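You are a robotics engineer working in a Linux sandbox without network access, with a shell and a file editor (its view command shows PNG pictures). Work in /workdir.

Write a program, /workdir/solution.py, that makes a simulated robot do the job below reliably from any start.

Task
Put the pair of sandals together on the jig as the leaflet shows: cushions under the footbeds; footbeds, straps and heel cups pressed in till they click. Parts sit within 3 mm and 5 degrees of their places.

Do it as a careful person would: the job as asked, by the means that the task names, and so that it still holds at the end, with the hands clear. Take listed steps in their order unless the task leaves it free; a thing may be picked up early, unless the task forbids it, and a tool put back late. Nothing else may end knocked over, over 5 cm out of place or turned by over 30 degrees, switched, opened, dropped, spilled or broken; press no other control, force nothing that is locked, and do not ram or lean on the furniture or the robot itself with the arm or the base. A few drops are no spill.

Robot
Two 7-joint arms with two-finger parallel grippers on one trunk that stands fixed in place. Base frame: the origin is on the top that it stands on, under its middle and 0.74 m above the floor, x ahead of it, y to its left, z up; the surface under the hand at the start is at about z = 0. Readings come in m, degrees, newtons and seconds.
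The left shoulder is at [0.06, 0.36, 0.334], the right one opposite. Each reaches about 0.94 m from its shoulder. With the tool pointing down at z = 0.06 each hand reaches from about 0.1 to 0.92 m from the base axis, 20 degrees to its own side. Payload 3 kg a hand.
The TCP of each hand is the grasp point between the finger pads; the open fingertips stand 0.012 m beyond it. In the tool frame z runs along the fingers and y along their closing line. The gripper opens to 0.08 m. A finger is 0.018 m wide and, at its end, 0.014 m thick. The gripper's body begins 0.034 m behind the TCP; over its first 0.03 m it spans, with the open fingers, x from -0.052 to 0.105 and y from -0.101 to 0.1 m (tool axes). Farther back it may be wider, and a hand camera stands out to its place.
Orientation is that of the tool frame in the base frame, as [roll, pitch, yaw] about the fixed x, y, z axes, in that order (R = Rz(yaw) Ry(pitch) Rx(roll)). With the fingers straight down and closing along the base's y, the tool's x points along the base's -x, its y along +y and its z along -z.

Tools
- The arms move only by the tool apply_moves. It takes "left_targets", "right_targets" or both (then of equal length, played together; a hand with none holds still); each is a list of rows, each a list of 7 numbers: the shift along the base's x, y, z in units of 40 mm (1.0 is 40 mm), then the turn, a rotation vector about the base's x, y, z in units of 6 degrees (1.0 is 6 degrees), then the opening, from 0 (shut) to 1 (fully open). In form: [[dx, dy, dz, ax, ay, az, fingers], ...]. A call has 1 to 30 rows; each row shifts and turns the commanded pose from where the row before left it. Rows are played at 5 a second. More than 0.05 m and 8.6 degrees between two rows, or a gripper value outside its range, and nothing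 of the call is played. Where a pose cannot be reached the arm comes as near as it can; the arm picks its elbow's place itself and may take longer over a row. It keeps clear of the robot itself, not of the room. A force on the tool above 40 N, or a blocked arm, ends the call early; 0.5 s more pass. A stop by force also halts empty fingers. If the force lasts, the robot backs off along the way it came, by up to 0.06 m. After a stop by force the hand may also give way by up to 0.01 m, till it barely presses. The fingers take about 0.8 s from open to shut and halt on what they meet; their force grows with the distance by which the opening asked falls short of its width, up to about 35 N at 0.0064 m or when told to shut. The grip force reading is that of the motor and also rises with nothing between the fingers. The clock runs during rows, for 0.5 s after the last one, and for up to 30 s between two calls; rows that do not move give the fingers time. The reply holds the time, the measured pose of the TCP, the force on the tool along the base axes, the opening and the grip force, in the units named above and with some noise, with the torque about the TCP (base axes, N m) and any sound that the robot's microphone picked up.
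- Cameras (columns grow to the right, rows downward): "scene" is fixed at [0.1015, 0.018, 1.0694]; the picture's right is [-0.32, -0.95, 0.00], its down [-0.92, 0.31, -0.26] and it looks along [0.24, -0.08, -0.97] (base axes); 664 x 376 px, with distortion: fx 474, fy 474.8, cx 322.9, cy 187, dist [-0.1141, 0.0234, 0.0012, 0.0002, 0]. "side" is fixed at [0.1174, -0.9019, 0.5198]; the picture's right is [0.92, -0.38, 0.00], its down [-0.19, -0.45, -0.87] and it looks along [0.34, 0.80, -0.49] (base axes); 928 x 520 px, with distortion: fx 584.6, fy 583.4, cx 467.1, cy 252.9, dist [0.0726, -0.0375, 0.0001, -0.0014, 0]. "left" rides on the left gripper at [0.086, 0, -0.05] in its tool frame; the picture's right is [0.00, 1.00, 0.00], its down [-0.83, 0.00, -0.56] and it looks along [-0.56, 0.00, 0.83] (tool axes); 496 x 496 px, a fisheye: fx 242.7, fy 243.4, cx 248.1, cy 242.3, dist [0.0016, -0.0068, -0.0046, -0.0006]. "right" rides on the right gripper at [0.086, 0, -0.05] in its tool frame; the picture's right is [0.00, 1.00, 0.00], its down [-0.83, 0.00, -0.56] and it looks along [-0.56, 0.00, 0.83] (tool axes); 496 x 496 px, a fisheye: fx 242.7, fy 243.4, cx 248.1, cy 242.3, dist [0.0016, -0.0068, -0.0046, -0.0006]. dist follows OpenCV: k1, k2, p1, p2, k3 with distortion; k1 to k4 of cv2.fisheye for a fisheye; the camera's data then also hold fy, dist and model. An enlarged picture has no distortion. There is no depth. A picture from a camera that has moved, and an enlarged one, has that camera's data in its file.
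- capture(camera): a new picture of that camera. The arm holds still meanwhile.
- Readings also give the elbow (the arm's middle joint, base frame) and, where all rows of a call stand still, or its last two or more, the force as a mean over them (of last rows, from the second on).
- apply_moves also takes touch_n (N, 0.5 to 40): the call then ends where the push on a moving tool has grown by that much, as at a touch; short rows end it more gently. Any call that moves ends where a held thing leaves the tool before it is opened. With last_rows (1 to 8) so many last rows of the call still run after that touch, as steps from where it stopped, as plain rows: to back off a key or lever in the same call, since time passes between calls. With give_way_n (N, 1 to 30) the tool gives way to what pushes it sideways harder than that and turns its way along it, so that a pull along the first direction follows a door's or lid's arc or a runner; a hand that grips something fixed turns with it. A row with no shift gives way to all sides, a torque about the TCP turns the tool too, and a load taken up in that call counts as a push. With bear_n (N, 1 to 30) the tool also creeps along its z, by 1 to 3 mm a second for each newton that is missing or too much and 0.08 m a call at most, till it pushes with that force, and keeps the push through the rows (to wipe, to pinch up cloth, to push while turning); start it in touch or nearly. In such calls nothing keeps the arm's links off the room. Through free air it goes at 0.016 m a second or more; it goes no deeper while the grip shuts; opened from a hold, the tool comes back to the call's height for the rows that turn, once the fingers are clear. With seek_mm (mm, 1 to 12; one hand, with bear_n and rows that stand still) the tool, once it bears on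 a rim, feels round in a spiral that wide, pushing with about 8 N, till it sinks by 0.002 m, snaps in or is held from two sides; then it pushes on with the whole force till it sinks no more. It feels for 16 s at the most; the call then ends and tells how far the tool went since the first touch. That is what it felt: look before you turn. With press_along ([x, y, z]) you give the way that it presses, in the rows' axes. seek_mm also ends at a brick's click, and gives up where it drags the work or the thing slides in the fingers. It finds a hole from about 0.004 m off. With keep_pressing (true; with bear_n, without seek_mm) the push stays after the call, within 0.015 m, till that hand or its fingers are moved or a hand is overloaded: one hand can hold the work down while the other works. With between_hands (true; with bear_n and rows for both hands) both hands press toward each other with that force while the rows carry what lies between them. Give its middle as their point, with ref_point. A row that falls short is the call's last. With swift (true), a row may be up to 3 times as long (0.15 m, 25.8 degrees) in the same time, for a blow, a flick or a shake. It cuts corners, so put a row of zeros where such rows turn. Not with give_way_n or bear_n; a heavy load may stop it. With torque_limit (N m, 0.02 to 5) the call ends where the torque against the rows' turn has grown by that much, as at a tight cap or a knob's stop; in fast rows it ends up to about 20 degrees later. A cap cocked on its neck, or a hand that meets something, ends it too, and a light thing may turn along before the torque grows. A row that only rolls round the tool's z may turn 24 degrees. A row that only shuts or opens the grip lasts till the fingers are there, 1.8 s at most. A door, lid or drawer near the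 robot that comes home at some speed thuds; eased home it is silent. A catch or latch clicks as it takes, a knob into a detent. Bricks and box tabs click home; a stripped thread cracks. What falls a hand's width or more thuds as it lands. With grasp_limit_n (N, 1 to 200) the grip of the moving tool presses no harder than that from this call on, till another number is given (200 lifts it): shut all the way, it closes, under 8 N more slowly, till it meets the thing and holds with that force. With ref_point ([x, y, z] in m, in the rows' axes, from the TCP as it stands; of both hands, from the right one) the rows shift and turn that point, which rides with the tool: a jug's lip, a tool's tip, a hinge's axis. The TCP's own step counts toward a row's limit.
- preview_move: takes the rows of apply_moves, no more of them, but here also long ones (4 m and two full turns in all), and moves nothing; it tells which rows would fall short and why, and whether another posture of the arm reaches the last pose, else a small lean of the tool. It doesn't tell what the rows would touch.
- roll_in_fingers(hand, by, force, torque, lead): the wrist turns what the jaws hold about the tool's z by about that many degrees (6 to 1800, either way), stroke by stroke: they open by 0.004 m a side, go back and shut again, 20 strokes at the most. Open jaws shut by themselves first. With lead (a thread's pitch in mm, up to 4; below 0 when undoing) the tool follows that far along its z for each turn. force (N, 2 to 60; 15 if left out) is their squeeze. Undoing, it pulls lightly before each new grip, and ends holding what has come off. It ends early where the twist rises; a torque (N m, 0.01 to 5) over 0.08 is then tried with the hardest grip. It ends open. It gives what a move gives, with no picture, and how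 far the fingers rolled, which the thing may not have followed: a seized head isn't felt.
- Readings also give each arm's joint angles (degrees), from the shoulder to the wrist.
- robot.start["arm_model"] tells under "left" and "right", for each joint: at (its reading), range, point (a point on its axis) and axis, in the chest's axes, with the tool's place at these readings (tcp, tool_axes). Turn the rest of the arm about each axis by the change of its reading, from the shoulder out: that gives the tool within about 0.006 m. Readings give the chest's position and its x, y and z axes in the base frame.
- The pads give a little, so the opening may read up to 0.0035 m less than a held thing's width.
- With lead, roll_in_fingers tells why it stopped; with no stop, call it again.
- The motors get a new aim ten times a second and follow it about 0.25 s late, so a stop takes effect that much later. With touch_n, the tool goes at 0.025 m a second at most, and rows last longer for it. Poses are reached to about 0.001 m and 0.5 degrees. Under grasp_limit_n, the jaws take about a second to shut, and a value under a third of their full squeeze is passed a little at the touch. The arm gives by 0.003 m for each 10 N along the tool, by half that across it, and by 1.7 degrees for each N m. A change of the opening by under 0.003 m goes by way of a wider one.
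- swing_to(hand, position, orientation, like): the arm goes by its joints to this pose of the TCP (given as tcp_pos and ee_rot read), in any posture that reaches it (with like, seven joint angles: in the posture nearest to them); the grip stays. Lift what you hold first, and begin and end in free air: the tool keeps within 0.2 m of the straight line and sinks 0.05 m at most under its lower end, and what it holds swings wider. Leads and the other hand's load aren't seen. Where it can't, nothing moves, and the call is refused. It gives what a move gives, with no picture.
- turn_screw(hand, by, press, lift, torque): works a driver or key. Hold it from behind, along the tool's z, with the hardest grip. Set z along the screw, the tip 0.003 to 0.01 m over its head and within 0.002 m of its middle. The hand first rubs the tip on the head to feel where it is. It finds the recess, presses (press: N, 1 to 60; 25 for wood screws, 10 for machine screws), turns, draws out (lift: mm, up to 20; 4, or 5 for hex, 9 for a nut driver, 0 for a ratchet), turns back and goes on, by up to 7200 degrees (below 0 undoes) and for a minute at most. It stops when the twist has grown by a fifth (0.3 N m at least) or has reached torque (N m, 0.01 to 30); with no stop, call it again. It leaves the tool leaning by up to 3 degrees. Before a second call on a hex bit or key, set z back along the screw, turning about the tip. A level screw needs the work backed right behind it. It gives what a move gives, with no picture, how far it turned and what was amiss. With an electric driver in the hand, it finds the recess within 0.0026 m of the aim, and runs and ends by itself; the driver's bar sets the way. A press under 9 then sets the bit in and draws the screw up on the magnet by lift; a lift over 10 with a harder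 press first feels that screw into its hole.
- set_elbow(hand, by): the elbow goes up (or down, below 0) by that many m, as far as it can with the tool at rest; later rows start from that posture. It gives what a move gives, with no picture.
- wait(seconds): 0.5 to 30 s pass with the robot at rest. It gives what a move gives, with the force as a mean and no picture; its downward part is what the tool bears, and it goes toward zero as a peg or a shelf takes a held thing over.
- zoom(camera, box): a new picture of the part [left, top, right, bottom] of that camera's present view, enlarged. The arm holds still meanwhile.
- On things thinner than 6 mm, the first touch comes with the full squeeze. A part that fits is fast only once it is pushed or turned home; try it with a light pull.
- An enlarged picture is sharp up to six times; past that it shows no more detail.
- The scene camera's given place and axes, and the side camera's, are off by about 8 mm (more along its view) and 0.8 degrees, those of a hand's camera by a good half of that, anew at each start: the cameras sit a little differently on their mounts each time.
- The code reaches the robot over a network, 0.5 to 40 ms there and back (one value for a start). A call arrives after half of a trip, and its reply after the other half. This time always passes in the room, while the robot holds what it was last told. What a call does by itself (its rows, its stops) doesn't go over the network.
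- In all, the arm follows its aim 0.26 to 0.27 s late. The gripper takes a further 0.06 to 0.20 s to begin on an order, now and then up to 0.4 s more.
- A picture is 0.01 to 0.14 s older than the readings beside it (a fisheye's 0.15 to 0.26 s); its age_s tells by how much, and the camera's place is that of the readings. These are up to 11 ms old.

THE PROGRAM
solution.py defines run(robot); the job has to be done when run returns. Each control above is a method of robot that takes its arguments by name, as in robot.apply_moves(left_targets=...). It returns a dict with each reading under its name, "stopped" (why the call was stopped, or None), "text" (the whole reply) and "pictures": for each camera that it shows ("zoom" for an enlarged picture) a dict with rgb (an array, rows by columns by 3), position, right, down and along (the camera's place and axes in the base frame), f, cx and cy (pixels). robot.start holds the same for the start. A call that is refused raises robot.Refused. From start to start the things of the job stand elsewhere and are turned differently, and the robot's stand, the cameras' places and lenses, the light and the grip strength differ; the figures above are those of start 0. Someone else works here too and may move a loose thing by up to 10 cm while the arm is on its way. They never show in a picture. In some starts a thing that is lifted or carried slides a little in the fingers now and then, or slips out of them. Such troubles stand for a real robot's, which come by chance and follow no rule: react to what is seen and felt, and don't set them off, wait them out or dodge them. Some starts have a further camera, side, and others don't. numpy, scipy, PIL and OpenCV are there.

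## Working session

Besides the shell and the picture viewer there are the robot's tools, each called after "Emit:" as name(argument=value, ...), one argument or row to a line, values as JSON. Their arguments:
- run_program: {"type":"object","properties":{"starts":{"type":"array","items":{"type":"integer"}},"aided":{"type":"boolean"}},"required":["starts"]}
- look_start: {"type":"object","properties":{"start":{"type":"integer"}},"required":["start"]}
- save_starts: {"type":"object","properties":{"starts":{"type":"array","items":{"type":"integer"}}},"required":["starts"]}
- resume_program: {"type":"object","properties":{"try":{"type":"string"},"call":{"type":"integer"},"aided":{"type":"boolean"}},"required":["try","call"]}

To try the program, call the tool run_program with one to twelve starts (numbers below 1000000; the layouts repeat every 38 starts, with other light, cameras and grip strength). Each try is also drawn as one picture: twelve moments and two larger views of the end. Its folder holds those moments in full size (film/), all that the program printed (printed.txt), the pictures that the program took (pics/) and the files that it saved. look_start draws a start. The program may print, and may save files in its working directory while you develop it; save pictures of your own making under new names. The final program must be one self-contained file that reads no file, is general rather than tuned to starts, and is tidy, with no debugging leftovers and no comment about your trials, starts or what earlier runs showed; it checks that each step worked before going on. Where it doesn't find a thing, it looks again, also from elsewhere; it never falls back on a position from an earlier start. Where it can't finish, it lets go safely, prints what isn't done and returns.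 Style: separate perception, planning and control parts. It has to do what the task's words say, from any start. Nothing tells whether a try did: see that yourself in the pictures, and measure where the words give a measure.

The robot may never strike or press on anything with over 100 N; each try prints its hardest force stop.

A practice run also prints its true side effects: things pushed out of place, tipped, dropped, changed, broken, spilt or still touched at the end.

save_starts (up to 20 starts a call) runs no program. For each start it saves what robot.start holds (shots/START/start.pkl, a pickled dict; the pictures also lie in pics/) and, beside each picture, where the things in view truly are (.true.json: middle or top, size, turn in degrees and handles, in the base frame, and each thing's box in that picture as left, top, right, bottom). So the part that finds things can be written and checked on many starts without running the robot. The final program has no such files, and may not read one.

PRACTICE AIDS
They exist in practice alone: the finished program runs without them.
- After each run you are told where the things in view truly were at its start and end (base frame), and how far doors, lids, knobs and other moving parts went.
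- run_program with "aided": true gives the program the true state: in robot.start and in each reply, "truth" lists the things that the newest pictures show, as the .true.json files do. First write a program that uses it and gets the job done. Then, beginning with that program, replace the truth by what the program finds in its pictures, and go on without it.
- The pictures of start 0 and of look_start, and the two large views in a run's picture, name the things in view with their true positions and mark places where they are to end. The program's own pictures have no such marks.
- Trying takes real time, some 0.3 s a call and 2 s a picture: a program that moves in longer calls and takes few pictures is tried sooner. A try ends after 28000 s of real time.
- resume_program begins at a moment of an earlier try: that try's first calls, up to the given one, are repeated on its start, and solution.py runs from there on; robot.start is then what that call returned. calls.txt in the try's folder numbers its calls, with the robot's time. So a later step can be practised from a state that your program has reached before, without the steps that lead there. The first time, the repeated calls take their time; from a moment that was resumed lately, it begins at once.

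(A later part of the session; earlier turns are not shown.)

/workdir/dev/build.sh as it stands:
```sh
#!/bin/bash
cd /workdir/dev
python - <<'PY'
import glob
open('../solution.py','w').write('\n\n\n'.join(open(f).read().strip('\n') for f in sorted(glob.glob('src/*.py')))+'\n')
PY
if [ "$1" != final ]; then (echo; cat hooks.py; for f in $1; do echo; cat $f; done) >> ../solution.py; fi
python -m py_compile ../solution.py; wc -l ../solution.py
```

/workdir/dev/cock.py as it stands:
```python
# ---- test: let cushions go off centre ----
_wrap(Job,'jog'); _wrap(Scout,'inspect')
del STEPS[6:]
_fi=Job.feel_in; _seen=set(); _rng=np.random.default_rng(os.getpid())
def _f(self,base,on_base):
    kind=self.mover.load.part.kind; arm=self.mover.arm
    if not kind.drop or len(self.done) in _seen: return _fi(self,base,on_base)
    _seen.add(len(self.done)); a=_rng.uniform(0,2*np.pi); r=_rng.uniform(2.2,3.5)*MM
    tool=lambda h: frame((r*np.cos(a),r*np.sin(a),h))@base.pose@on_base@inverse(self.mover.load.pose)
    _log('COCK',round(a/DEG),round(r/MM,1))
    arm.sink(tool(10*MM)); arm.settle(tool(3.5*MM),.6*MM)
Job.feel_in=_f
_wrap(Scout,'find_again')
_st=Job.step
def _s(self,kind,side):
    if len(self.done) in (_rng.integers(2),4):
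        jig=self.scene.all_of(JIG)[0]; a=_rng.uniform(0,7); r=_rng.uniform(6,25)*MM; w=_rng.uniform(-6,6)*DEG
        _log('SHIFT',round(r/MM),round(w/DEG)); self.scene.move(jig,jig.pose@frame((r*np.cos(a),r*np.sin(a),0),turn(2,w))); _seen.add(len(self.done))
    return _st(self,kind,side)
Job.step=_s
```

```bash
cd /workdir && cat dev/src/70_scout.py
```

```text
# ======================================================================================================================
# The job
# ======================================================================================================================


def merit(match, edges=0.5):
    """How convincing a match is, or nothing where it doesn't show the part."""
    return match.edges + 0.5 * match.colour if match.edges > edges and match.colour > 0.55 and match.sight > 0.4 else 0


class Scout:
    """Takes the cameras around and keeps the scene up to date with what they show."""
    STRIPS = (-0.2, -0.4, 0.0, -0.6, 0.2, -0.8, 0.4, -1.0, 0.6, 0.8, 1.0)
    AROUND_JIG = 0.55

    def __init__(self, mover, scene):
        self.mover, self.scene = mover, scene
        self.outlooks = []

    def go_to_strip(self, y, width=0.28):
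        hand = "left" if y > 0.05 else "right"
        self.mover.take_turn(hand)
        self.mover.arm.grip(WIDEST)
        self.mover.go(*self.mover.planner().station(hand, y))
        return np.array([0.36, y, 0]), (0.8, width)

    def go_to_outlook(self, point, distance, hands=HANDS):
        """Brings a camera to bear on a point, from another side than the last times."""
        planner = self.mover.planner()
        for hand in sorted(hands, key=lambda name: name != self.mover.arm.hand):
            postures, costs = planner.outlook(hand, point, distance, self.outlooks[-4:])
            if len(postures):
                self.mover.take_turn(hand)
                self.mover.arm.grip(WIDEST)
                self.mover.go(postures, costs)
                self.outlooks.append(self.mover.arm.tool)
                return
        raise Setback("no camera can be brought to a place")

    def strips(self):
        """The strips of the table that are worth a look: all of them till the jig is found, then those around it."""
        for jig in self.scene.all_of(JIG):
            return sorted(y for y in self.STRIPS if abs(y - jig.middle[1]) < self.AROUND_JIG)
        return self.STRIPS

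    def get_bearings(self):
        """Finds the jig, learns how the cameras sit, maps all that stands around and finds the parts."""
        taken, self.scene.obstacles = {}, back_wall(self.scene.obstacles)
        while ahead := [y for y in self.strips() if y not in taken]:
            area, arm = self.go_to_strip(ahead[0]), self.mover.arm
            views = taken[ahead[0]] = [arm.view()]
            arm.eye.cast = colour_cast([first for first, *_ in taken.values() if first.eye is arm.eye])
            for shift in ((-0.04, 0, 0), (0.04, -0.04 * np.sign(ahead[0] - arm.chain.shoulder[1]), 0)):
                if self.scene.lacking(JIG):
                    self.discover(views[-1], [JIG], *area, loose=play(8, 8, 8, 0, 0, 8))
                arm.move(frame(shift) @ arm.tool)
                views.append(arm.view())
        if self.scene.lacking(JIG):
            raise Setback("the jig wasn't found")
        self.map_obstacles(taken.values())
        for hand in HANDS:
            self.calibrate(hand)
        self.map_obstacles(taken.values())
        self.survey(KINDS)

    def map_obstacles(self, groups):
        points = standing(np.concatenate([relief(views) for views in groups]))
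        for chain in self.mover.chains.values():
            points = points[(length((points - chain.shoulder)[:, :2]) > 0.12) | (points[:, 2] < 0.06)]
        self.scene.obstacles = np.concatenate([points, back_wall(points)])
        self.scene.bare = np.concatenate([bare_table(views[0], points) for views in groups])
        for thing in self.scene.things:
            self.account_for(thing)

    def account_for(self, thing):
        """Takes a thing's own points out of the obstacles."""
        scene, skin = self.scene, thing.skin
        near = cKDTree(skin[:, :2]).query(scene.obstacles[:, :2], distance_upper_bound=16 * MM)[0] < np.inf
        scene.obstacles = scene.obstacles[~near | (scene.obstacles[:, 2] > skin[:, 2].max() + 0.04)]
        scene.bare = np.concatenate([scene.bare, thinned(skin * (1, 1, 0), 4 * MM)])

    def calibrate(self, hand):
        """Learns how a camera sits on its hand, from pictures of the jig from several sides."""
        jig, arm, views = self.scene.all_of(JIG)[0], self.mover.arms[hand], []
        for distance in (0.3, 0.27, 0.36, 0.27, 0.3, 0.33, 0.24, 0.38, 0.3, 0.25):
            with suppress(Setback):
                self.go_to_outlook(jig.middle, distance, [hand])
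                views.append(arm.view(jig))
                if not arm.eye.cast.any():
                    arm.eye.cast = colour_cast([arm.view()])
            if len(views) >= 5:
                arm.eye.correction = np.eye(4)
                match = align(views, jig, [], play(10, 10, 0.3, 0, 0, 3), 14 * MM,
                              mount_play=play(6, 6, 6, 0.7, 0.7, 0.7))
                if match.edges > 0.28:
                    jig.pose = match.pose
                    return
        raise Setback("the jig's pictures don't agree with each other")

    def survey(self, kinds):
        """Looks for parts from above and then, while some are missing, from aslant and from lower down."""
        def missing():
            return [kind for kind in kinds if self.scene.lacking(kind)]

        for width, y in product((0.28, 0.76), self.strips()):
            if wanted := kinds if width < 0.3 else missing():
                with suppress(Setback):
                    area = self.go_to_strip(y, width)
                    self.discover(self.mover.arm.view(), wanted, *area)
        points = lattice((0.12, 0.4, 0.62), self.strips(), [0])
        for point in points[np.argsort(np.abs(points[:, 1] - self.scene.all_of(JIG)[0].middle[1]))]:
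            if missing():
                with suppress(Setback):
                    self.search_near(point, missing())

    def discover(self, view, kinds, middle, size, loose=play(5, 5, 0.5, 0, 0, 8)):
        """Searches an area of a picture for things that rest on the table, and checks each in an enlarged picture."""
        for kind in kinds:
            tried = []
            for score, pose in Search(view, kind, middle, size).proposals(rests(kind)):
                guess = Thing(kind, pose)
                if score < 0.55 or len(tried) == 3 or any(length(guess.middle - place) < 0.03 for place in tried):
                    continue
                if self.stands_apart(guess):
                    tried.append(guess.middle)
                    self.examine(guess, loose)

    def stands_apart(self, thing):
        core = carry(thing.pose, thing.kind.shape.core)
        return (Terrain(self.scene.skins()).headroom(core, 2 * MM) < np.minimum(core[:, 2], -MM)).mean() < 0.2

    def examine(self, guess, loose):
        view = self.mover.arm.view(guess, 20 * MM)
        rivals = next((pair.values() for pair in (SOLES, FOOTBEDS) if guess.kind in pair.values()), [guess.kind])
        found = [Thing(kind, match.pose, merit(match) - 0.05 * (lean(match.pose) > 0.5)) for kind in rivals
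                 for match in Search(view, kind, guess.middle).matches(self.scene.things, loose)
                 if merit(match, 0.62 if self.scene.is_cluttered(guess) else 0.5)]
        best = max(filter(self.stands_apart, found), key=lambda thing: thing.merit, default=None)
        if best:
            best.pose[2, 3] *= best.kind is not JIG
            self.admit(best)

    def admit(self, thing):
        self.scene.add(thing)
        if thing in self.scene.things:
            self.account_for(thing)

    def search_near(self, point, kinds):
        """Looks around a point for missing parts, however they lie and on whatever."""
        self.go_to_outlook(point, 0.3)
        view, finds = self.mover.arm.view(), []
        self.glance(view, point)
        for kind in kinds:
            for place in strays(view, kind, self.scene, point):
                stances = attitudes(kind, place[2])
                closer = self.mover.arm.view(Thing(kind, frame(place * (1, 1, 0)) @ stances[0]), kind.shape.radius)
                search = Search(closer, kind, place, [min(0.08, 2 * kind.shape.radius)] * 2)
                finds += [Thing(kind, pose, score) for score, pose in search.proposals(stances, 1) if score > 0.5]
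        for guess in sorted(finds, key=lambda thing: -thing.merit)[:len(kinds) + 1]:
            if self.scene.lacking(guess.kind):
                self.study(guess)

    def study(self, guess):
        """Looks at what may be a part from three sides, and takes it in if it is one."""
        kind, views = guess.kind, []
        for _ in range(3):
            self.go_to_outlook(guess.middle, 0.18 + kind.shape.radius)
            views.append(self.mover.arm.view(guess, 30 * MM))
        matches = [match for match in free_matches(views, kind, guess.middle, self.scene.things)
                   if merit(match, 0.6) and self.is_possible(Thing(kind, match.pose))]
        if matches:
            best = max(matches, key=lambda match: merit(match) + 0.02 * match.pose[2, 2])
            if kind.turns == ROUND and best.pose[2, 2] < 0:
                best = best._replace(pose=best.pose @ frame(2 * kind.shape.middle, DOWN))
            for rest in rests(kind):
                tipped = np.cross(best.pose[:3, :3] @ rest[2, :3], Z)
                if best.pose[2, :3] @ rest[2, :3] > np.cos(13 * DEG):
                    middle = frame(carry(best.pose, kind.shape.middle))
                    level = Thing(kind, middle @ nudge([0, 0, 0, *tipped]) @ inverse(middle) @ best.pose)
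                    match = align(views, level, self.scene.things, play(2, 2, 2, 0, 0, 3), 2 * MM)
                    best = match if match.edges > best.edges - 0.03 else best
            self.admit(Thing(kind, best.pose, merit(best)))

    def is_possible(self, part):
        """Whether a part could lie so: on something, and neither in the table nor in a known thing."""
        core = carry(part.pose, part.kind.shape.core)
        within = [thing.kind.shape.contains(carry(inverse(thing.pose), core)) for thing in self.scene.things]
        hovering = Terrain(self.scene.points()).headroom(part.skin, 12 * MM).min()
        return np.any(within, axis=0).mean() < 0.3 and part.skin[:, 2].min() > -4 * MM and hovering < 25 * MM

    def track(self, thing, loose=play(4, 4, 0.5, 0, 0, 6), reach=5 * MM):
        """Measures a thing anew in an enlarged picture; tells whether it was seen there."""
        match = align([self.mover.arm.view(thing)], thing, self.scene.others(thing), loose, reach)
        if match.edges < 0.42:
            return False
        self.scene.move(thing, match.pose)
        return True

    def glance(self, view, point):
        """Checks that the loose parts near a point still lie where they did, and looks for those that don't."""
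        for part in self.scene.loose(*KINDS):
            if length(part.middle - point) < 0.25:
                match = align([view], part, self.scene.others(part), play(3, 3, 0, 0, 0, 4), 3 * MM)
                if match.sight > 0.6 and match.edges < 0.35 and not self.track(part):
                    self.scene.lose(part)
                    self.discover(view, [part.kind], part.middle, (0.28, 0.28))

    def find_lost(self):
        """Searches around the places where parts were lost, from one side after the other."""
        for part in self.scene.lost[:]:
            self.scene.lost.remove(part)
            for _ in range(3):
                if self.scene.lacking(part.kind):
                    with suppress(Setback):
                        self.search_near(part.middle * (1, 1, 0), [part.kind])

    def find_again(self, base):
        """Measures the jig or a sole on it anew, and searches for the jig if that isn't where it was."""
        jig = self.scene.all_of(JIG)[0]
        for _ in range(4):
            self.go_to_outlook(jig.middle, 0.33)
            if self.track(base):
                return
            before, search = jig.pose, Search(self.mover.arm.view(jig, 0.1), JIG, jig.middle, (0.24, 0.24))
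            for match in sorted(search.matches([], play(8, 8, 0, 0, 0, 8)), key=lambda match: -match.edges)[:3]:
                self.scene.move(jig, match.pose)
                if self.track(base):
                    return
            self.scene.move(jig, before)
        raise Impasse(f"the {base.kind.name} is no longer in its place")

    def measure_load(self):
        """Measures how the held part sits in the fingers, nearly as before unless it has clearly slid or swung.

        Tells whether it could be made out.
        """
        mover = self.mover
        mover.body.rest()
        mover.check_load()
        part, hold, _ = mover.load
        view, others = mover.arm.view(part), self.scene.others(part)
        pivot = frame(carry(part.pose, np.multiply(hold.point, MM)), view.tool[:3, :3])
        match = align([view], part, others, play(0.4, 0.3, 0.4, 0.4, 1.5, 1), MM, pivot)
        for down, swing, reach in [(0, 0, 3), (0, 0, 8), (5, 0, 3), *product((0, 5), range(-48, 49, 6), [5])]:
            if match.edges < (0.6 if reach == 5 else 0.8):
                start = raised(pivot @ frame(rotation=turn(1, swing * DEG)) @ inverse(pivot) @ part.pose, -down * MM)
                slid = align([view], Thing(part.kind, start), others, play(3, 0.5, 3, 1, 7, 2), reach * MM, pivot)
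                if slid.edges > match.edges + 0.07 and slid.sight > match.sight / 2 and slid.colour > 0.25:
                    match = slid
        if match.edges > 0.42:
            part.pose = match.pose
            mover.load = mover.load._replace(pose=inverse(view.tool) @ match.pose)
        elif mover.arm.opening < 1.5 * MM:
            mover.lose_load()
        return match.edges > 0.42

    def inspect(self, part, base):
        """Looks from two sides whether a part sits in its seat on a base."""
        views = []
        for _ in range(2):
            self.go_to_outlook(part.middle, 0.2 + part.kind.shape.radius)
            views.append(self.mover.arm.view(part))
        self.track(base, play(2, 2, 0.5, 0, 0, 1.5), 3 * MM)
        return self.sits(part, seat_on(base, part.kind), views)

    def sits(self, part, seat, views):
        """Whether pictures show a part flat in a seat, rather than cocked on its rim or where it was seen last."""
        kind, others = part.kind, self.scene.others(part)
        best = align(views, Thing(kind, seat), others, play(0.7, 0.7, 0.3, 0.3, 0.3, 0.5), 1.5 * MM)
        cocked = frame((4 * MM, 0, 5 * MM), turn(1, -kind.lead * MM / (1.7 * kind.shape.radius)))
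        ways = turn(2, np.arange(8) * 45 * DEG)
        rivals = [part.pose] + [seat @ frame(rotation=way) @ cocked @ frame(rotation=way.T) for way in ways]
        matches = [align(views, Thing(kind, pose), others, play(2, 2, 1, 3, 3, 2), 3 * MM) for pose in rivals]
        best = max([best, *matches], key=lambda match: match.edges + 0.15 * (match is best))
        if best.edges < 0.42:
            self.scene.lose(part)
        part.pose = best.pose
        return best.edges >= 0.42 and is_at(part, seat)
```

```bash
cd /workdir/dev && ./build.sh cock.py && cat src/60_control.py && cat hooks.py
```

```text
2471 ../solution.py
# ======================================================================================================================
# Control
# ======================================================================================================================


class Setback(Exception):
    """A step didn't go as planned."""


class Impasse(Setback):
    """Nothing is left to try."""


class Body:
    """The robot, its latest readings, the sounds that it has heard and whether it has felt a held thing go."""

    def __init__(self, robot):
        self.robot, self.readings, self.sounds = robot, robot.start, []
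        self.rested, self.let_slip = True, False

    def ask(self, control, **arguments):
        try:
            reply = getattr(self.robot, control)(**arguments)
        except self.robot.Refused as refusal:
            raise Setback(f"the robot refused a call ({refusal})") from refusal
        self.sounds += [line for line in reply["text"].splitlines() if line.startswith("heard")]
        return reply

    def call(self, control, **arguments):
        """Runs a control that gives readings, and tells why it was stopped, if it was."""
        self.readings = self.ask(control, **arguments)
        self.rested = control == "wait"
        self.let_slip |= "left the tool" in (self.readings["stopped"] or "")
        return self.readings["stopped"]

    def rest(self):
        """Lets the arms come to rest, so that a picture agrees with the readings although it is a little older."""
        if not self.rested:
            self.call("wait", seconds=0.5)

    @property
    def latched(self):
        """How many parts have been heard to click in and not to come loose again."""
        return sum(line.count("snap") - line.count("pop") for line in self.sounds)


class Arm:
    """One arm with its gripper and its camera."""
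    ROW_SHIFT, ROW_TURN = 40 * MM, 6 * DEG

    def __init__(self, body, hand):
        start = body.robot.start
        self.body, self.hand, self.eye = body, hand, Eye()
        self.chain = Chain(start["arm_model"][hand], start["chest position"])
        self.finder = View(start["pictures"][hand], self.eye, self.tool, self.opening)
        self.fingers = 1.0

    def reading(self, name):
        return self.body.readings[f"{self.hand}_{name}"]

    @property
    def tool(self):
        rotation = Rotation.from_euler("xyz", self.reading("ee_rot"), degrees=True)
        return frame(self.reading("tcp_pos"), rotation.as_matrix())

    @property
    def posture(self):
        return np.radians(self.reading("joint angles")) * self.chain.signs

    @property
    def opening(self):
        return self.reading("opening")

    @property
    def touches(self):
        return length(self.reading("wrist_force")) > 4.5

    def rows(self, shift=np.zeros(3), spin=np.zeros(3), count=1):
        return [np.r_[shift / count / self.ROW_SHIFT, spin / count / self.ROW_TURN, self.fingers].tolist()] * count

    def play(self, rows, **options):
        return self.body.call("apply_moves", **{f"{self.hand}_targets": rows}, **options)

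    def move(self, target, step=25 * MM, **options):
        """Goes straight to a pose, by so much a row."""
        shift, spin = difference(self.tool, target)
        count = int(max(length(shift) / step, length(spin) / self.ROW_TURN)) + 1
        return self.play(self.rows(shift, spin, min(count, 30)), **options)

    def sink(self, target):
        """Goes straight to a pose; where that is further down, slowly and only till the hand meets something."""
        if target[2, 3] > self.tool[2, 3]:
            self.move(target, 12 * MM)
        elif self.move(target, 5 * MM, touch_n=6) and self.tool[2, 3] > target[2, 3] + 2.5 * MM:
            raise Setback("the hand met something on its way down")

    def plunge(self, entry, depth, force):
        """Goes to a pose in one row, which strays the least, and then slowly further down till it touches."""
        rows = self.rows(*difference(self.tool, entry)) + self.rows(-depth * Z, count=1 + int(depth / (1.5 * MM)))
        if "blocked" in (self.play(rows, touch_n=force) or ""):
            raise Setback("the arm is blocked")

    def settle(self, target, tolerance):
        """Corrects what a move has left over, till the tool is within a tolerance of a pose or touches something."""
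        for done in range(7):
            shift, spin = difference(self.tool, target)
            if self.touches or (length(shift * (1, 1, 0.4)) < tolerance and length(spin) < 0.5 * DEG):
                return
            if done > 2 and length(shift) > 4 * MM:
                raise Setback("the arm falls short of a pose")
            self.move(target, 12 * MM, touch_n=8)

    def swing(self, posture, halvings=3):
        """Goes to a posture by the joints; where the robot refuses that, in halves."""
        tool = self.chain.tool(posture)
        angles = Rotation.from_matrix(tool[:3, :3]).as_euler("xyz", degrees=True)
        try:
            return self.body.call("swing_to", hand=self.hand, position=tool[:3, 3].tolist(),
                                  orientation=angles.tolist(), like=np.degrees(posture * self.chain.signs).tolist())
        except Setback:
            if not halvings:
                raise
        return self.swing((self.posture + posture) / 2, halvings - 1) or self.swing(posture, halvings - 1)

    def grip(self, opening):
        if abs(opening / WIDEST - self.fingers) > 0.01:
            self.fingers = float(np.clip(opening / WIDEST, 0, 1))
            self.play(self.rows())

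    def bear_down(self, force, target):
        """Presses down, and meanwhile makes up for how far the tool has strayed to the side of a pose."""
        aside = np.clip(difference(self.tool, target)[0] * (1, 1, 0), -3 * MM, 3 * MM)
        self.play(self.rows(aside, count=8), bear_n=force, press_along=[0, 0, -1])

    def shows(self, points):
        self.finder.tool, self.finder.opening = self.tool, self.opening
        return self.finder.shows(points)

    def view(self, thing=None, margin=10 * MM):
        """A new picture, enlarged on a thing and a margin around it if one is given."""
        self.body.rest()
        box = np.r_[0, 0, self.finder.size]
        if thing is not None and self.shows(thing.sparse_skin).any():
            points = thing.sparse_skin[self.shows(thing.sparse_skin)]
            pixels = self.finder.project(np.concatenate([points + margin * way for way in (X, -X, Y, -Y, Z, -Z)]))
            box = np.r_[np.maximum(pixels.min(0) - 6, 0), np.minimum(pixels.max(0) + 6, self.finder.size)]
        if length(box[2:] - box[:2]) > 400:
            picture = self.body.ask("capture", camera=self.hand)["pictures"][self.hand]
        else:
            picture = self.body.ask("zoom", camera=self.hand, box=box.astype(int).tolist())["pictures"]["zoom"]
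        return View(picture, self.eye, self.tool, self.opening)


# What a hand holds: the part, the hold that it has on it, and the part's pose in the tool frame.
Load = namedtuple("Load", "part hold pose")


class Mover:
    """Moves one arm at a time along planned ways, with the other one parked, and keeps track of what it holds."""

    def __init__(self, robot, scene):
        self.body, self.scene = Body(robot), scene
        self.arms = {hand: Arm(self.body, hand) for hand in HANDS}
        self.chains = {hand: arm.chain for hand, arm in self.arms.items()}
        self.arm, self.load, self.random = self.arms[HANDS[0]], None, np.random.default_rng(0)

    def planner(self, *left_out):
        return Planner(self.chains, self.scene, *left_out)

    def take_turn(self, hand):
        if hand != self.arm.hand:
            self.park()
            self.arm = self.arms[hand]

    def park(self):
        if travel(self.arm.posture, PARKED) > 0.3:
            self.go(PARKED[None], np.zeros(1))

    def go(self, postures, costs):
        """Swings to the best of some postures that there is a way to."""
        arm, other = self.arm, self.arms[other_hand(self.arm.hand)]
        held = [self.load.part] if self.load else []
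        pilot = Pilot(arm.chain, Terrain(self.scene.points(*held)), other.chain, other.posture)
        skin = carry(self.load.pose, held[0].kind.shape.sparse_skin) if held else np.zeros((0, 3))
        costs, direct = costs + 0.25 * travel(postures, arm.posture), True
        for _ in range(4 if len(postures) else 0):
            end = postures[costs.argmin()]
            way = pilot.way(arm.posture, end, skin, self.random, direct)
            try:
                stopped = next(filter(None, map(arm.swing, way or ())), None)
            except Setback:
                way, stopped, direct = None, None, False
            self.check_load()
            if stopped:
                raise Setback(f"a swing ended early ({stopped})")
            if way:
                return
            costs = costs + 0.7 * (travel(postures, end) < 1)
        if len(postures) and arm.tool[2, 3] < 0.2:
            outward = unit((arm.tool[:3, 3] - min(arm.chain.shoulder, other.chain.shoulder,
                                                  key=lambda shoulder: length(arm.tool[:3, 3] - shoulder))) * (1, 1, 0))
            arm.move(frame(0.005 * outward + 0.05 * Z) @ arm.tool, touch_n=5)
        raise Setback("there is no way to a pose")

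    @contextmanager
    def descent(self):
        """Whatever happens within, the hand goes straight up again to the height that it has now."""
        height = self.arm.tool[2, 3]
        try:
            yield
        finally:
            if self.arm.tool[2, 3] < height - 3 * MM:
                self.arm.move(raised(self.arm.tool, height - self.arm.tool[2, 3]))
        self.check_load()

    def check_load(self):
        """Brings the held part's pose up to date, and notices if it has left the fingers."""
        if self.load:
            part, hold, pose = self.load
            part.pose = self.arm.tool @ pose
            if self.arm.opening < 0.5 * hold.width * MM - 2.5 * MM or self.body.let_slip:
                self.lose_load()

    def lose_load(self):
        part, self.load = self.load.part, None
        self.scene.lose(part)
        raise Setback(f"the {part.kind.name} slipped out of the fingers")




# ---- development hooks (not part of the final program) ----
import os, pickle, time, traceback, json
np.set_printoptions(precision=2,suppress=True,linewidth=220)
_LOG=open('dev.txt','w',buffering=1); _N=[0]; _J=[None]; _TRUTH=[None]; _T0=time.time()
def _log(*a):
    t=_J[0].mover.body.readings['time'] if _J[0] else 0
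    print(f'{t:7.1f}',*a,file=_LOG)
def _e(a,b):
    s,r=difference(b,a); return np.r_[s/MM,r/DEG].round(1)
def _overlay(v,t,others,text):
    im=v.rgb[...,::-1].copy()
    for p,c in ((t[0],None),):
        tr=_trace(v,p,others,max(.5*MM,1.3*v.pixel_size(p.middle)))
        met=(tr.strengths*np.exp(-.5*(tr.distances/max(.8*MM,1.3*v.pixel_size(p.middle)))**2)).max(1,initial=0)
        for u,m in zip(v.project(tr.points),met): cv2.circle(im,tuple(int(round(a)) for a in u),1,(0,255,0) if m>.35 else (0,0,255),-1)
    cv2.putText(im,text,(3,14),0,.45,(0,0,0),3);cv2.putText(im,text,(3,14),0,.45,(0,255,255),1)
    return im
_trace=trace_edges; _align=align
def _true(kind,pose):
    if not _TRUTH[0]: return ''
    m=Thing(kind,pose).middle; L=[t for t in _TRUTH[0] if t['name'].replace('sandal ','')==kind.name]
    if not L: return ''
    t=min(L,key=lambda t:length(m-t['centre'])); per=360/kind.turns
    dy=(np.degrees(np.arctan2(pose[1,0],pose[0,0]))-t['yaw']-(90 if kind is JIG else 0)+per/2)%per-per/2
    return f"TRUE-err {((m-t['centre'])/MM).round(1)} yaw {dy*(kind.turns<3):.1f} tilt {lean(pose)/DEG:.1f}/{t['tilt']}"
def align(views,thing,others,loose,reach,pivot=None,**k):
    import sys
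    who=sys._getframe(1).f_code.co_name; corr=views[0].eye.correction
    m=_align(views,thing,others,loose,reach,pivot,**k)
    if _IN: _ML.append((views,Thing(thing.kind,thing.pose),list(others),loose,reach,pivot,m)); return m
    if who in('matches','<listcomp>','<genexpr>','glance','fitted'): return m
    return _rec(who,corr,views,thing,others,loose,reach,pivot,m,k)
_IN=[]
def _group(name):
    f=getattr(Scout,name)
    def g(self,*a):
        _IN.append(1); _ML.clear()
        try: return f(self,*a)
        finally:
            _IN.clear()
            if _ML:
                i=max(range(len(_ML)),key=lambda i:_ML[i][-1].edges+any(t.pose is _ML[i][-1].pose for t in self.scene.things))
                _rec(name+(f'*{i}' if i else ''),_ML[0][0][0].eye.correction,*_ML[0][:-1],_ML[i][-1],{})
    setattr(Scout,name,g)
for _n in ('measure_load','sits','study'): _group(_n)
_ML=[]
def _rec(who,corr,views,thing,others,loose,reach,pivot,m,k):
    _N[0]+=1; v=views[0]
    _log(f'  #{_N[0]} {who} {thing.kind.name} e{m.edges:.2f} c{m.colour:.2f} s{m.sight:.2f} d',_e(m.pose,thing.pose),_true(thing.kind,m.pose), _e(v.eye.correction,np.eye(4)) if k else '')
    os.makedirs('fits',exist_ok=True)
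    try: cv2.imwrite(f'fits/{_N[0]}.jpg',_overlay(v,[Thing(thing.kind,m.pose)],others,f'{_N[0]} {who} {thing.kind.name} {m.edges:.2f}'),[1,85])
    except Exception as e: _log('overlay',e)
    pickle.dump(dict(who=who,views=[x.no for x in views],corr=corr,cast=v.eye.cast,kind=thing.kind.name,pose=thing.pose,others=[(o.kind.name,o.pose) for o in others],loose=loose,reach=reach,pivot=pivot,out=tuple(m),truth=_TRUTH[0]),open('fits.pkl','ab'))
    return m
_view=Arm.view; _V=[0]
def _v(self,*a,**k):
    v=_view(self,*a,**k); _V[0]+=1; v.no=_V[0]
    d={k:x for k,x in v.__dict__.items() if k not in('eye','rgb')}; d['jpg']=cv2.imencode('.jpg',v.rgb[...,::-1],[1,96,cv2.IMWRITE_JPEG_SAMPLING_FACTOR,cv2.IMWRITE_JPEG_SAMPLING_FACTOR_444])[1]; d['hand']=self.hand; d['corr']=v.eye.correction; d['cast']=v.eye.cast; d['time']=self.body.readings['time']
    pickle.dump(d,open('views.pkl','ab')); return v
Arm.view=_v
def _wrap(cls,name,fmt=lambda *a,**k:'',post=None):
    f=getattr(cls,name,None)
    if f is None: return
    def g(self,*a,**k):
        _log(name,fmt(*a,**k))
        try: r=f(self,*a,**k)
        except Setback as s:
            if not hasattr(s,'seen'): s.seen=1; _log('SETBACK in',name,':',s,np.round(_J[0].mover.arm.reading('joint angles')))
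            raise
        if post: post(self,r)
        return r
    setattr(cls,name,g)
def _dump(tag):
    j=_J[0]; sc=j.scene
    pickle.dump(dict(things=[(t.kind.name,t.pose,t.merit,None if t.base is None else sc.things.index(t.base)) for t in sc.things],obstacles=sc.obstacles.astype(np.float16)[:0 if tag[0]=='t' else None],bare=sc.bare.astype(np.float16)[:0 if tag[0]=='t' else None],eyes={h:(a.eye.correction,a.eye.cast) for h,a in j.mover.arms.items()},model=_START['arm_model'],chest=_START['chest position']),open(f'scene_{tag}.pkl','wb'))
def _post_bear(self,r):
    for t in self.scene.things: _log('   found',t.kind.name,t.middle.round(3),round(t.merit,2),'lean',round(lean(t.pose)/DEG))
    _dump('0')
_wrap(Scout,'get_bearings',post=_post_bear)
for _n in ('survey','calibrate'): _wrap(Scout,_n)
_wrap(Scout,'search_near',lambda p,k:f'{p.round(3)} {[x.name for x in k]}')
_wrap(Scout,'study',lambda g:f'{g.kind.name} {g.middle.round(3)} {g.merit:.2f}')
_wrap(Job,'step',lambda k,s:f'======== {k.name} {s} real {time.time()-_T0:.0f} cpu {time.process_time():.0f}')
_wrap(Job,'pick',lambda t:_dump('t%d'%_J[0].mover.body.readings['time']) or f'{t.hand} {t.part.kind.name} at {t.part.middle.round(3)} lean {lean(t.part.pose)/DEG:.0f} hold {np.round(t.hold.point)} w{t.hold.width:.0f} tilt {lean(t.pick.tool@frame(rotation=DOWN))/DEG:.0f} cost {t.cost:.1f} lift {t.pick.lift:.3f}')
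for _n in ('insert','set_down','lower_here','wind_up','inspect'): _wrap(Job,_n)
_call=Body.call
def _c(self,control,**k):
    try: r=_call(self,control,**k)
    except Setback as s: _log('    REFUSED',control,k.get('position'),np.round(k.get('like',0)),s); raise
    R=self.readings; extra=[x for x in R['text'].split('\n') if not x.startswith(('left_','left joints','right_','right joints','chest','time','stopped','truth','stops so far'))]
    h=_J[0].mover.arm.hand
    if control!='wait' or r or extra:
        rows=k.get(h+'_targets'); d=f"{len(rows)}x {(np.sum(rows,0)[:3]*40).round(1)} f{rows[-1][6]*80:.0f}" if rows else ''
        _log('   ',control[:5],d,{a:b for a,b in k.items() if a.endswith(('_n','_mm'))} or '',R[h+'_tcp_pos'],'F',R[h+'_wrist_force'],'op',R[h+'_opening'],(r or '').replace('stopped in ','').replace('the force on the tool changed by as much as was asked','TOUCH').split('; the comm')[0][:150],[e[:110] for e in extra] or '',np.round(R[h+'_joint angles']) if control=='swing_to' else '')
    return r
Body.call=_c
_run=run
def run(robot):
    global _START
    _START=robot.start
    class Proxy:
        def __getattr__(self,n):
            f=getattr(robot,n)
            if n in('start','Refused'): return f
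            def g(**k):
                r=f(**k)
                if 'truth' in r: _TRUTH[0]=r['truth']
                return r
            return g
    init=Job.__init__
    def _i(self,r): init(self,r); _J[0]=self
    Job.__init__=_i
    import threading,_thread
    dog=threading.Timer(2400,_thread.interrupt_main); dog.daemon=True; dog.start()
    dog2=threading.Timer(2500,lambda:os._exit(1)); dog2.daemon=True; dog2.start()
    try: _run(Proxy())
    except (Exception,KeyboardInterrupt): traceback.print_exc(file=_LOG); print(traceback.format_exc()[-900:])
    dog.cancel(); dog2.cancel()
    _dump('end'); _log('END real',round(time.time()-_T0),'cpu',round(time.process_time()))
```

Emit:
run_program(
  starts=[70,79,82,83,84,85],
  aided=true,
)

```text
start 70: the program ran to its end; ended at 707 s after 678 calls; force stops 0; side effects: none; picture: runs/045_start70/film.png
truly, at the start (base frame, m): sandal jig middle [0.335, 0.01, 0.016], turned -90.0 degrees; left sandal sole middle [0.329, 0.187, 0.014], turned -4.0 degrees; heel cushion middle [0.156, 0.27, 0.005], turned 128.0 degrees; ball cushion middle [0.129, 0.104, 0.005], turned 130.0 degrees; right sandal sole middle [0.348, -0.173, 0.014], turned 1.0 degrees; heel cushion middle [0.175, 0.017, 0.005], turned 17.0 degrees; ball cushion middle [0.184, -0.315, 0.005], turned -122.0 degrees; left footbed middle [0.325, 0.282, 0.004], turned 0.0 degrees; toe strap middle [0.42, 0.361, 0.022], turned 37.0 degrees; instep strap middle [0.484, 0.344, 0.028], turned 26.0 degrees; ankle strap middle [0.484, 0.134, 0.032], turned 17.0 degrees; heel cup middle [0.473, 0.237, 0.026], turned -22.0 degrees; right footbed middle [0.329, -0.284, 0.004], turned 0.0 degrees; toe strap middle [0.295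, -0.372, 0.022], turned -2.0 degrees; instep strap middle [0.607, -0.281, 0.028], turned 37.0 degrees; ankle strap middle [0.485, -0.024, 0.032], turned -3.0 degrees
truly, at the end (base frame, m): sandal jig middle [0.335, 0.01, 0.016], turned -90.0 degrees; left sandal sole middle [0.342, 0.065, 0.035], turned -1.0 degrees; heel cushion middle [0.284, 0.066, 0.036], turned -178.0 degrees; ball cushion middle [0.382, 0.064, 0.036], turned 86.0 degrees; right sandal sole middle [0.342, -0.045, 0.035], turned 0.0 degrees; heel cushion middle [0.285, -0.046, 0.036], turned 17.0 degrees; ball cushion middle [0.383, -0.046, 0.036], turned 121.0 degrees; left footbed middle [0.325, 0.282, 0.004], turned 0.0 degrees; toe strap middle [0.42, 0.361, 0.022], turned 37.0 degrees; instep strap middle [0.484, 0.344, 0.028], turned 26.0 degrees; ankle strap middle [0.484, 0.134, 0.032], turned 17.0 degrees; heel cup middle [0.473, 0.237, 0.026], turned -22.0 degrees; right footbed middle [0.329, -0.284, 0.004], turned 0.0 degrees; toe strap middle [0.328, -0.374, 0.008], turned -178.0 degrees; instep strap middle [0.607, -0.281, 0.028], turned 38.0 degrees; ankle strap middle [0.485, -0.024, 0.032], turned -3.0 degrees
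Trying again: the right sole doesn't go into its place.
Trying again: the heel cushion doesn't sit right.
Trying again: the ball cushion doesn't sit right.
Trying again: the heel cushion doesn't go into its place.
Trying again: the hand met something on its way down.
Trying again: the ball cushion doesn't sit right.
Both sandals are together.

start 79: the program ran to its end; ended at 973 s after 773 calls; force stops 0; side effects: none; picture: runs/045_start79/film.png
truly, at the start (base frame, m): sandal jig middle [0.335, 0.01, 0.016], turned -90.0 degrees; left sandal sole middle [0.326, 0.189, 0.014], turned -2.0 degrees; heel cushion middle [0.56, 0.335, 0.005], turned 90.0 degrees; ball cushion middle [0.06, 0.145, 0.005], turned -5.0 degrees; right sandal sole middle [0.322, -0.161, 0.014], turned 1.0 degrees; heel cushion middle [0.473, -0.363, 0.005], turned 51.0 degrees; ball cushion middle [0.413, -0.352, 0.005], turned 71.0 degrees; left footbed middle [0.325, 0.282, 0.004], turned 0.0 degrees; toe strap middle [0.141, 0.212, 0.022], turned -26.0 degrees; instep strap middle [0.345, 0.366, 0.028], turned -44.0 degrees; ankle strap middle [0.491, 0.129, 0.032], turned 7.0 degrees; heel cup middle [0.498, 0.372, 0.026], turned -79.0 degrees; right footbed middle [0.39, -0.267, 0.004], turned 1.0 degrees; toe strap middle [0.557, -0.242, 0.022], turned 74.0 degrees; instep strap middle [0.483, -0.095, 0.028], turned 174.0 degrees; ankle strap middle [0.495, 0.006, 0.032], turned 15.0 degrees
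truly, at the end (base frame, m): sandal jig middle [0.335, 0.01, 0.016], turned -90.0 degrees; left sandal sole middle [0.344, 0.065, 0.035], turned 1.0 degrees; heel cushion middle [0.285, 0.064, 0.036], turned 92.0 degrees; ball cushion middle [0.383, 0.066, 0.036], turned 116.0 degrees; right sandal sole middle [0.343, -0.046, 0.035], turned 0.0 degrees; heel cushion middle [0.286, -0.046, 0.036], turned -162.0 degrees; ball cushion middle [0.383, -0.046, 0.036], turned 146.0 degrees; left footbed middle [0.325, 0.282, 0.004], turned 0.0 degrees; toe strap middle [0.141, 0.212, 0.022], turned -26.0 degrees; instep strap middle [0.345, 0.366, 0.028], turned -44.0 degrees; ankle strap middle [0.491, 0.129, 0.032], turned 7.0 degrees; heel cup middle [0.498, 0.372, 0.026], turned -79.0 degrees; right footbed middle [0.39, -0.267, 0.004], turned 1.0 degrees; toe strap middle [0.557, -0.242, 0.022], turned 74.0 degrees; instep strap middle [0.483, -0.095, 0.028], turned 174.0 degrees; ankle strap middle [0.495, 0.006, 0.032], turned 15.0 degrees
Trying again: the left sole isn't where it was.
Trying again: the right sole slipped out of the fingers.
Trying again: the right sole doesn't go into its place.
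Trying again: the heel cushion doesn't sit right.
Trying again: the hand met something on its way down.
Trying again: the ball cushion doesn't sit right.
Trying again: the heel cushion slipped out of the fingers.
Trying again: the heel cushion slipped out of the fingers.
Trying again: the heel cushion doesn't go into its place.
Trying again: the hand met something on its way down.
Trying again: the ball cushion doesn't sit right.
Not done: the left sole no longer sits right on the jig; the right sole no longer sits right on the jig.

start 82: the program ran to its end; ended at 945 s after 863 calls; force stops 0; side effects: none; picture: runs/045_start82/film.png
truly, at the start (base frame, m): sandal jig middle [0.335, -0.19, 0.016], turned -90.0 degrees; left sandal sole middle [0.345, -0.02, 0.014], turned -2.0 degrees; heel cushion middle [0.107, -0.131, 0.005], turned 10.0 degrees; ball cushion middle [0.381, 0.071, 0.005], turned -134.0 degrees; right sandal sole middle [0.316, -0.365, 0.014], turned -4.0 degrees; heel cushion middle [0.172, -0.166, 0.005], turned 139.0 degrees; ball cushion middle [0.462, -0.519, 0.005], turned -115.0 degrees; left footbed middle [0.244, 0.116, 0.004], turned -3.0 degrees; toe strap middle [0.506, 0.152, 0.022], turned 103.0 degrees; instep strap middle [0.077, -0.052, 0.028], turned -83.0 degrees; ankle strap middle [0.486, -0.082, 0.032], turned 0.0 degrees; heel cup middle [0.433, 0.154, 0.026], turned 167.0 degrees; right footbed middle [0.305, -0.473, 0.004], turned 8.0 degrees; toe strap middle [0.602, -0.503, 0.022], turned 47.0 degrees; instep strap middle [0.467, -0.445, 0.028], turned -14.0 degrees; ankle strap middle [0.492, -0.338, 0.032], turned -16.0 degrees
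truly, at the end (base frame, m): sandal jig middle [0.335, -0.19, 0.016], turned -90.0 degrees; left sandal sole middle [0.344, -0.133, 0.035], turned 0.0 degrees; heel cushion middle [0.286, -0.134, 0.036], turned 33.0 degrees; ball cushion middle [0.384, -0.133, 0.036], turned -166.0 degrees; right sandal sole middle [0.345, -0.246, 0.035], turned 0.0 degrees; heel cushion middle [0.287, -0.245, 0.036], turned -161.0 degrees; ball cushion middle [0.384, -0.246, 0.036], turned -177.0 degrees; left footbed middle [0.244, 0.116, 0.004], turned -3.0 degrees; toe strap middle [0.506, 0.152, 0.022], turned 103.0 degrees; instep strap middle [0.077, -0.052, 0.028], turned -83.0 degrees; ankle strap middle [0.486, -0.082, 0.032], turned 0.0 degrees; heel cup middle [0.433, 0.154, 0.026], turned 167.0 degrees; right footbed middle [0.305, -0.473, 0.004], turned 8.0 degrees; toe strap middle [0.602, -0.503, 0.022], turned 47.0 degrees; instep strap middle [0.467, -0.445, 0.028], turned -14.0 degrees; ankle strap middle [0.492, -0.338, 0.032], turned -16.0 degrees
Trying again: the left sole isn't where it was.
Trying again: the left sole doesn't go into its place.
Trying again: there is no room for the hand.
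Trying again: the heel cushion doesn't sit right.
Trying again: the ball cushion doesn't sit right.
Trying again: the heel cushion doesn't sit right.
Trying again: the heel cushion doesn't go into its place.
Trying again: the ball cushion doesn't sit right.
Both sandals are together.

start 83: the program ran to its end; ended at 517 s after 492 calls; force stops 0; side effects: none; picture: runs/045_start83/film.png
truly, at the start (base frame, m): sandal jig middle [0.335, -0.14, 0.016], turned -90.0 degrees; left sandal sole middle [0.325, 0.038, 0.014], turned 0.0 degrees; heel cushion middle [0.154, 0.25, 0.005], turned -59.0 degrees; ball cushion middle [0.481, 0.141, 0.005], turned -175.0 degrees; right sandal sole middle [0.385, -0.313, 0.014], turned 3.0 degrees; heel cushion middle [0.341, -0.495, 0.005], turned 80.0 degrees; ball cushion middle [0.581, -0.408, 0.005], turned 57.0 degrees; left footbed middle [0.286, 0.164, 0.004], turned -12.0 degrees; toe strap middle [0.479, 0.022, 0.022], turned 53.0 degrees; instep strap middle [0.466, 0.24, 0.028], turned 16.0 degrees; ankle strap middle [0.49, -0.101, 0.032], turned 25.0 degrees; heel cup middle [0.559, 0.248, 0.026], turned 155.0 degrees; right footbed middle [0.286, -0.409, 0.004], turned -1.0 degrees; toe strap middle [0.502, -0.462, 0.022], turned -30.0 degrees; instep strap middle [0.419, -0.511, 0.028], turned -139.0 degrees; ankle strap middle [0.509, -0.185, 0.032], turned 3.0 degrees
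truly, at the end (base frame, m): sandal jig middle [0.335, -0.14, 0.016], turned -90.0 degrees; left sandal sole middle [0.344, -0.084, 0.035], turned 0.0 degrees; heel cushion middle [0.288, -0.083, 0.042], turned 26.0 degrees; ball cushion middle [0.384, -0.085, 0.036], turned 61.0 degrees; right sandal sole middle [0.344, -0.196, 0.035], turned 0.0 degrees; heel cushion middle [0.286, -0.196, 0.036], turned 139.0 degrees; ball cushion middle [0.383, -0.196, 0.036], turned 101.0 degrees; left footbed middle [0.286, 0.164, 0.004], turned -12.0 degrees; toe strap middle [0.479, 0.022, 0.022], turned 53.0 degrees; instep strap middle [0.466, 0.24, 0.028], turned 16.0 degrees; ankle strap middle [0.49, -0.101, 0.032], turned 25.0 degrees; heel cup middle [0.559, 0.248, 0.026], turned 155.0 degrees; right footbed middle [0.286, -0.409, 0.004], turned -1.0 degrees; toe strap middle [0.502, -0.462, 0.022], turned -30.0 degrees; instep strap middle [0.419, -0.511, 0.028], turned -139.0 degrees; ankle strap middle [0.509, -0.185, 0.032], turned 3.0 degrees
Trying again: the ball cushion doesn't sit right.
Trying again: the heel cushion doesn't go into its place.
Both sandals are together.

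start 84: the program ran to its end; ended at 741 s after 701 calls; force stops 0; side effects: none; picture: runs/045_start84/film.png
truly, at the start (base frame, m): sandal jig middle [0.335, 0.01, 0.016], turned -90.0 degrees; left sandal sole middle [0.349, 0.189, 0.014], turned -1.0 degrees; heel cushion middle [0.645, 0.278, 0.005], turned 52.0 degrees; ball cushion middle [0.358, 0.363, 0.005], turned -87.0 degrees; right sandal sole middle [0.325, -0.168, 0.014], turned 0.0 degrees; heel cushion middle [0.158, -0.288, 0.005], turned -5.0 degrees; ball cushion middle [0.237, -0.305, 0.005], turned 94.0 degrees; left footbed middle [0.325, 0.282, 0.004], turned 0.0 degrees; toe strap middle [0.543, 0.28, 0.022], turned 71.0 degrees; instep strap middle [0.496, -0.115, 0.028], turned 152.0 degrees; ankle strap middle [0.504, 0.133, 0.032], turned -19.0 degrees; heel cup middle [0.462, 0.352, 0.026], turned -22.0 degrees; right footbed middle [0.36, -0.261, 0.004], turned 0.0 degrees; toe strap middle [0.611, -0.322, 0.022], turned -168.0 degrees; instep strap middle [0.415, -0.332, 0.028], turned -75.0 degrees; ankle strap middle [0.51, -0.03, 0.032], turned 9.0 degrees
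truly, at the end (base frame, m): sandal jig middle [0.335, 0.01, 0.016], turned -90.0 degrees; left sandal sole middle [0.343, 0.066, 0.035], turned 1.0 degrees; heel cushion middle [0.286, 0.066, 0.038], turned -8.0 degrees; ball cushion middle [0.383, 0.067, 0.036], turned -85.0 degrees; right sandal sole middle [0.342, -0.046, 0.035], turned 0.0 degrees; heel cushion middle [0.285, -0.046, 0.036], turned -99.0 degrees; ball cushion middle [0.383, -0.046, 0.036], turned 92.0 degrees; left footbed middle [0.325, 0.282, 0.004], turned 0.0 degrees; toe strap middle [0.18, -0.19, 0.022], turned 0.0 degrees; instep strap middle [0.496, -0.115, 0.028], turned 152.0 degrees; ankle strap middle [0.504, 0.133, 0.032], turned -19.0 degrees; heel cup middle [0.462, 0.352, 0.026], turned -22.0 degrees; right footbed middle [0.36, -0.261, 0.004], turned 0.0 degrees; toe strap middle [0.611, -0.322, 0.022], turned -168.0 degrees; instep strap middle [0.415, -0.332, 0.028], turned -75.0 degrees; ankle strap middle [0.51, -0.03, 0.032], turned 9.0 degrees
Trying again: the left sole doesn't go into its place.
Trying again: the ball cushion doesn't sit right.
Trying again: the heel cushion doesn't go into its place.
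Trying again: the ball cushion doesn't sit right.
Both sandals are together.

start 85: the program ran to its end; ended at 561 s after 517 calls; force stops 0; side effects: none; picture: runs/045_start85/film.png
truly, at the start (base frame, m): sandal jig middle [0.335, -0.29, 0.016], turned -90.0 degrees; left sandal sole middle [0.325, -0.112, 0.014], turned 0.0 degrees; heel cushion middle [0.435, 0.129, 0.005], turned -171.0 degrees; ball cushion middle [0.408, 0.054, 0.005], turned 56.0 degrees; right sandal sole middle [0.32, -0.464, 0.014], turned 4.0 degrees; heel cushion middle [0.156, -0.479, 0.005], turned -59.0 degrees; ball cushion middle [0.137, -0.684, 0.005], turned -149.0 degrees; left footbed middle [0.35, -0.021, 0.004], turned 0.0 degrees; toe strap middle [0.523, 0.025, 0.022], turned -49.0 degrees; instep strap middle [0.475, -0.1, 0.028], turned 130.0 degrees; ankle strap middle [0.482, -0.178, 0.032], turned -7.0 degrees; heel cup middle [0.321, 0.081, 0.026], turned 161.0 degrees; right footbed middle [0.353, -0.618, 0.004], turned 77.0 degrees; toe strap middle [0.499, -0.523, 0.022], turned -98.0 degrees; instep strap middle [0.597, -0.523, 0.028], turned 45.0 degrees; ankle strap middle [0.493, -0.301, 0.032], turned 12.0 degrees
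truly, at the end (base frame, m): sandal jig middle [0.335, -0.29, 0.016], turned -90.0 degrees; left sandal sole middle [0.343, -0.233, 0.035], turned 0.0 degrees; heel cushion middle [0.285, -0.234, 0.036], turned 128.0 degrees; ball cushion middle [0.383, -0.232, 0.036], turned 34.0 degrees; right sandal sole middle [0.343, -0.345, 0.035], turned 1.0 degrees; heel cushion middle [0.285, -0.346, 0.036], turned 4.0 degrees; ball cushion middle [0.384, -0.346, 0.036], turned 34.0 degrees; left footbed middle [0.35, -0.021, 0.004], turned 0.0 degrees; toe strap middle [0.523, 0.025, 0.022], turned -49.0 degrees; instep strap middle [0.475, -0.1, 0.028], turned 130.0 degrees; ankle strap middle [0.482, -0.178, 0.032], turned -7.0 degrees; heel cup middle [0.321, 0.081, 0.026], turned 161.0 degrees; right footbed middle [0.353, -0.618, 0.004], turned 77.0 degrees; toe strap middle [0.499, -0.523, 0.022], turned -98.0 degrees; instep strap middle [0.597, -0.523, 0.028], turned 45.0 degrees; ankle strap middle [0.493, -0.301, 0.032], turned 12.0 degrees
Trying again: the heel cushion doesn't sit right.
Trying again: the ball cushion doesn't sit right.
Trying again: the heel cushion doesn't go into its place.
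Trying again: the ball cushion doesn't sit right.
Not done: the left sole no longer sits right on the jig.
```

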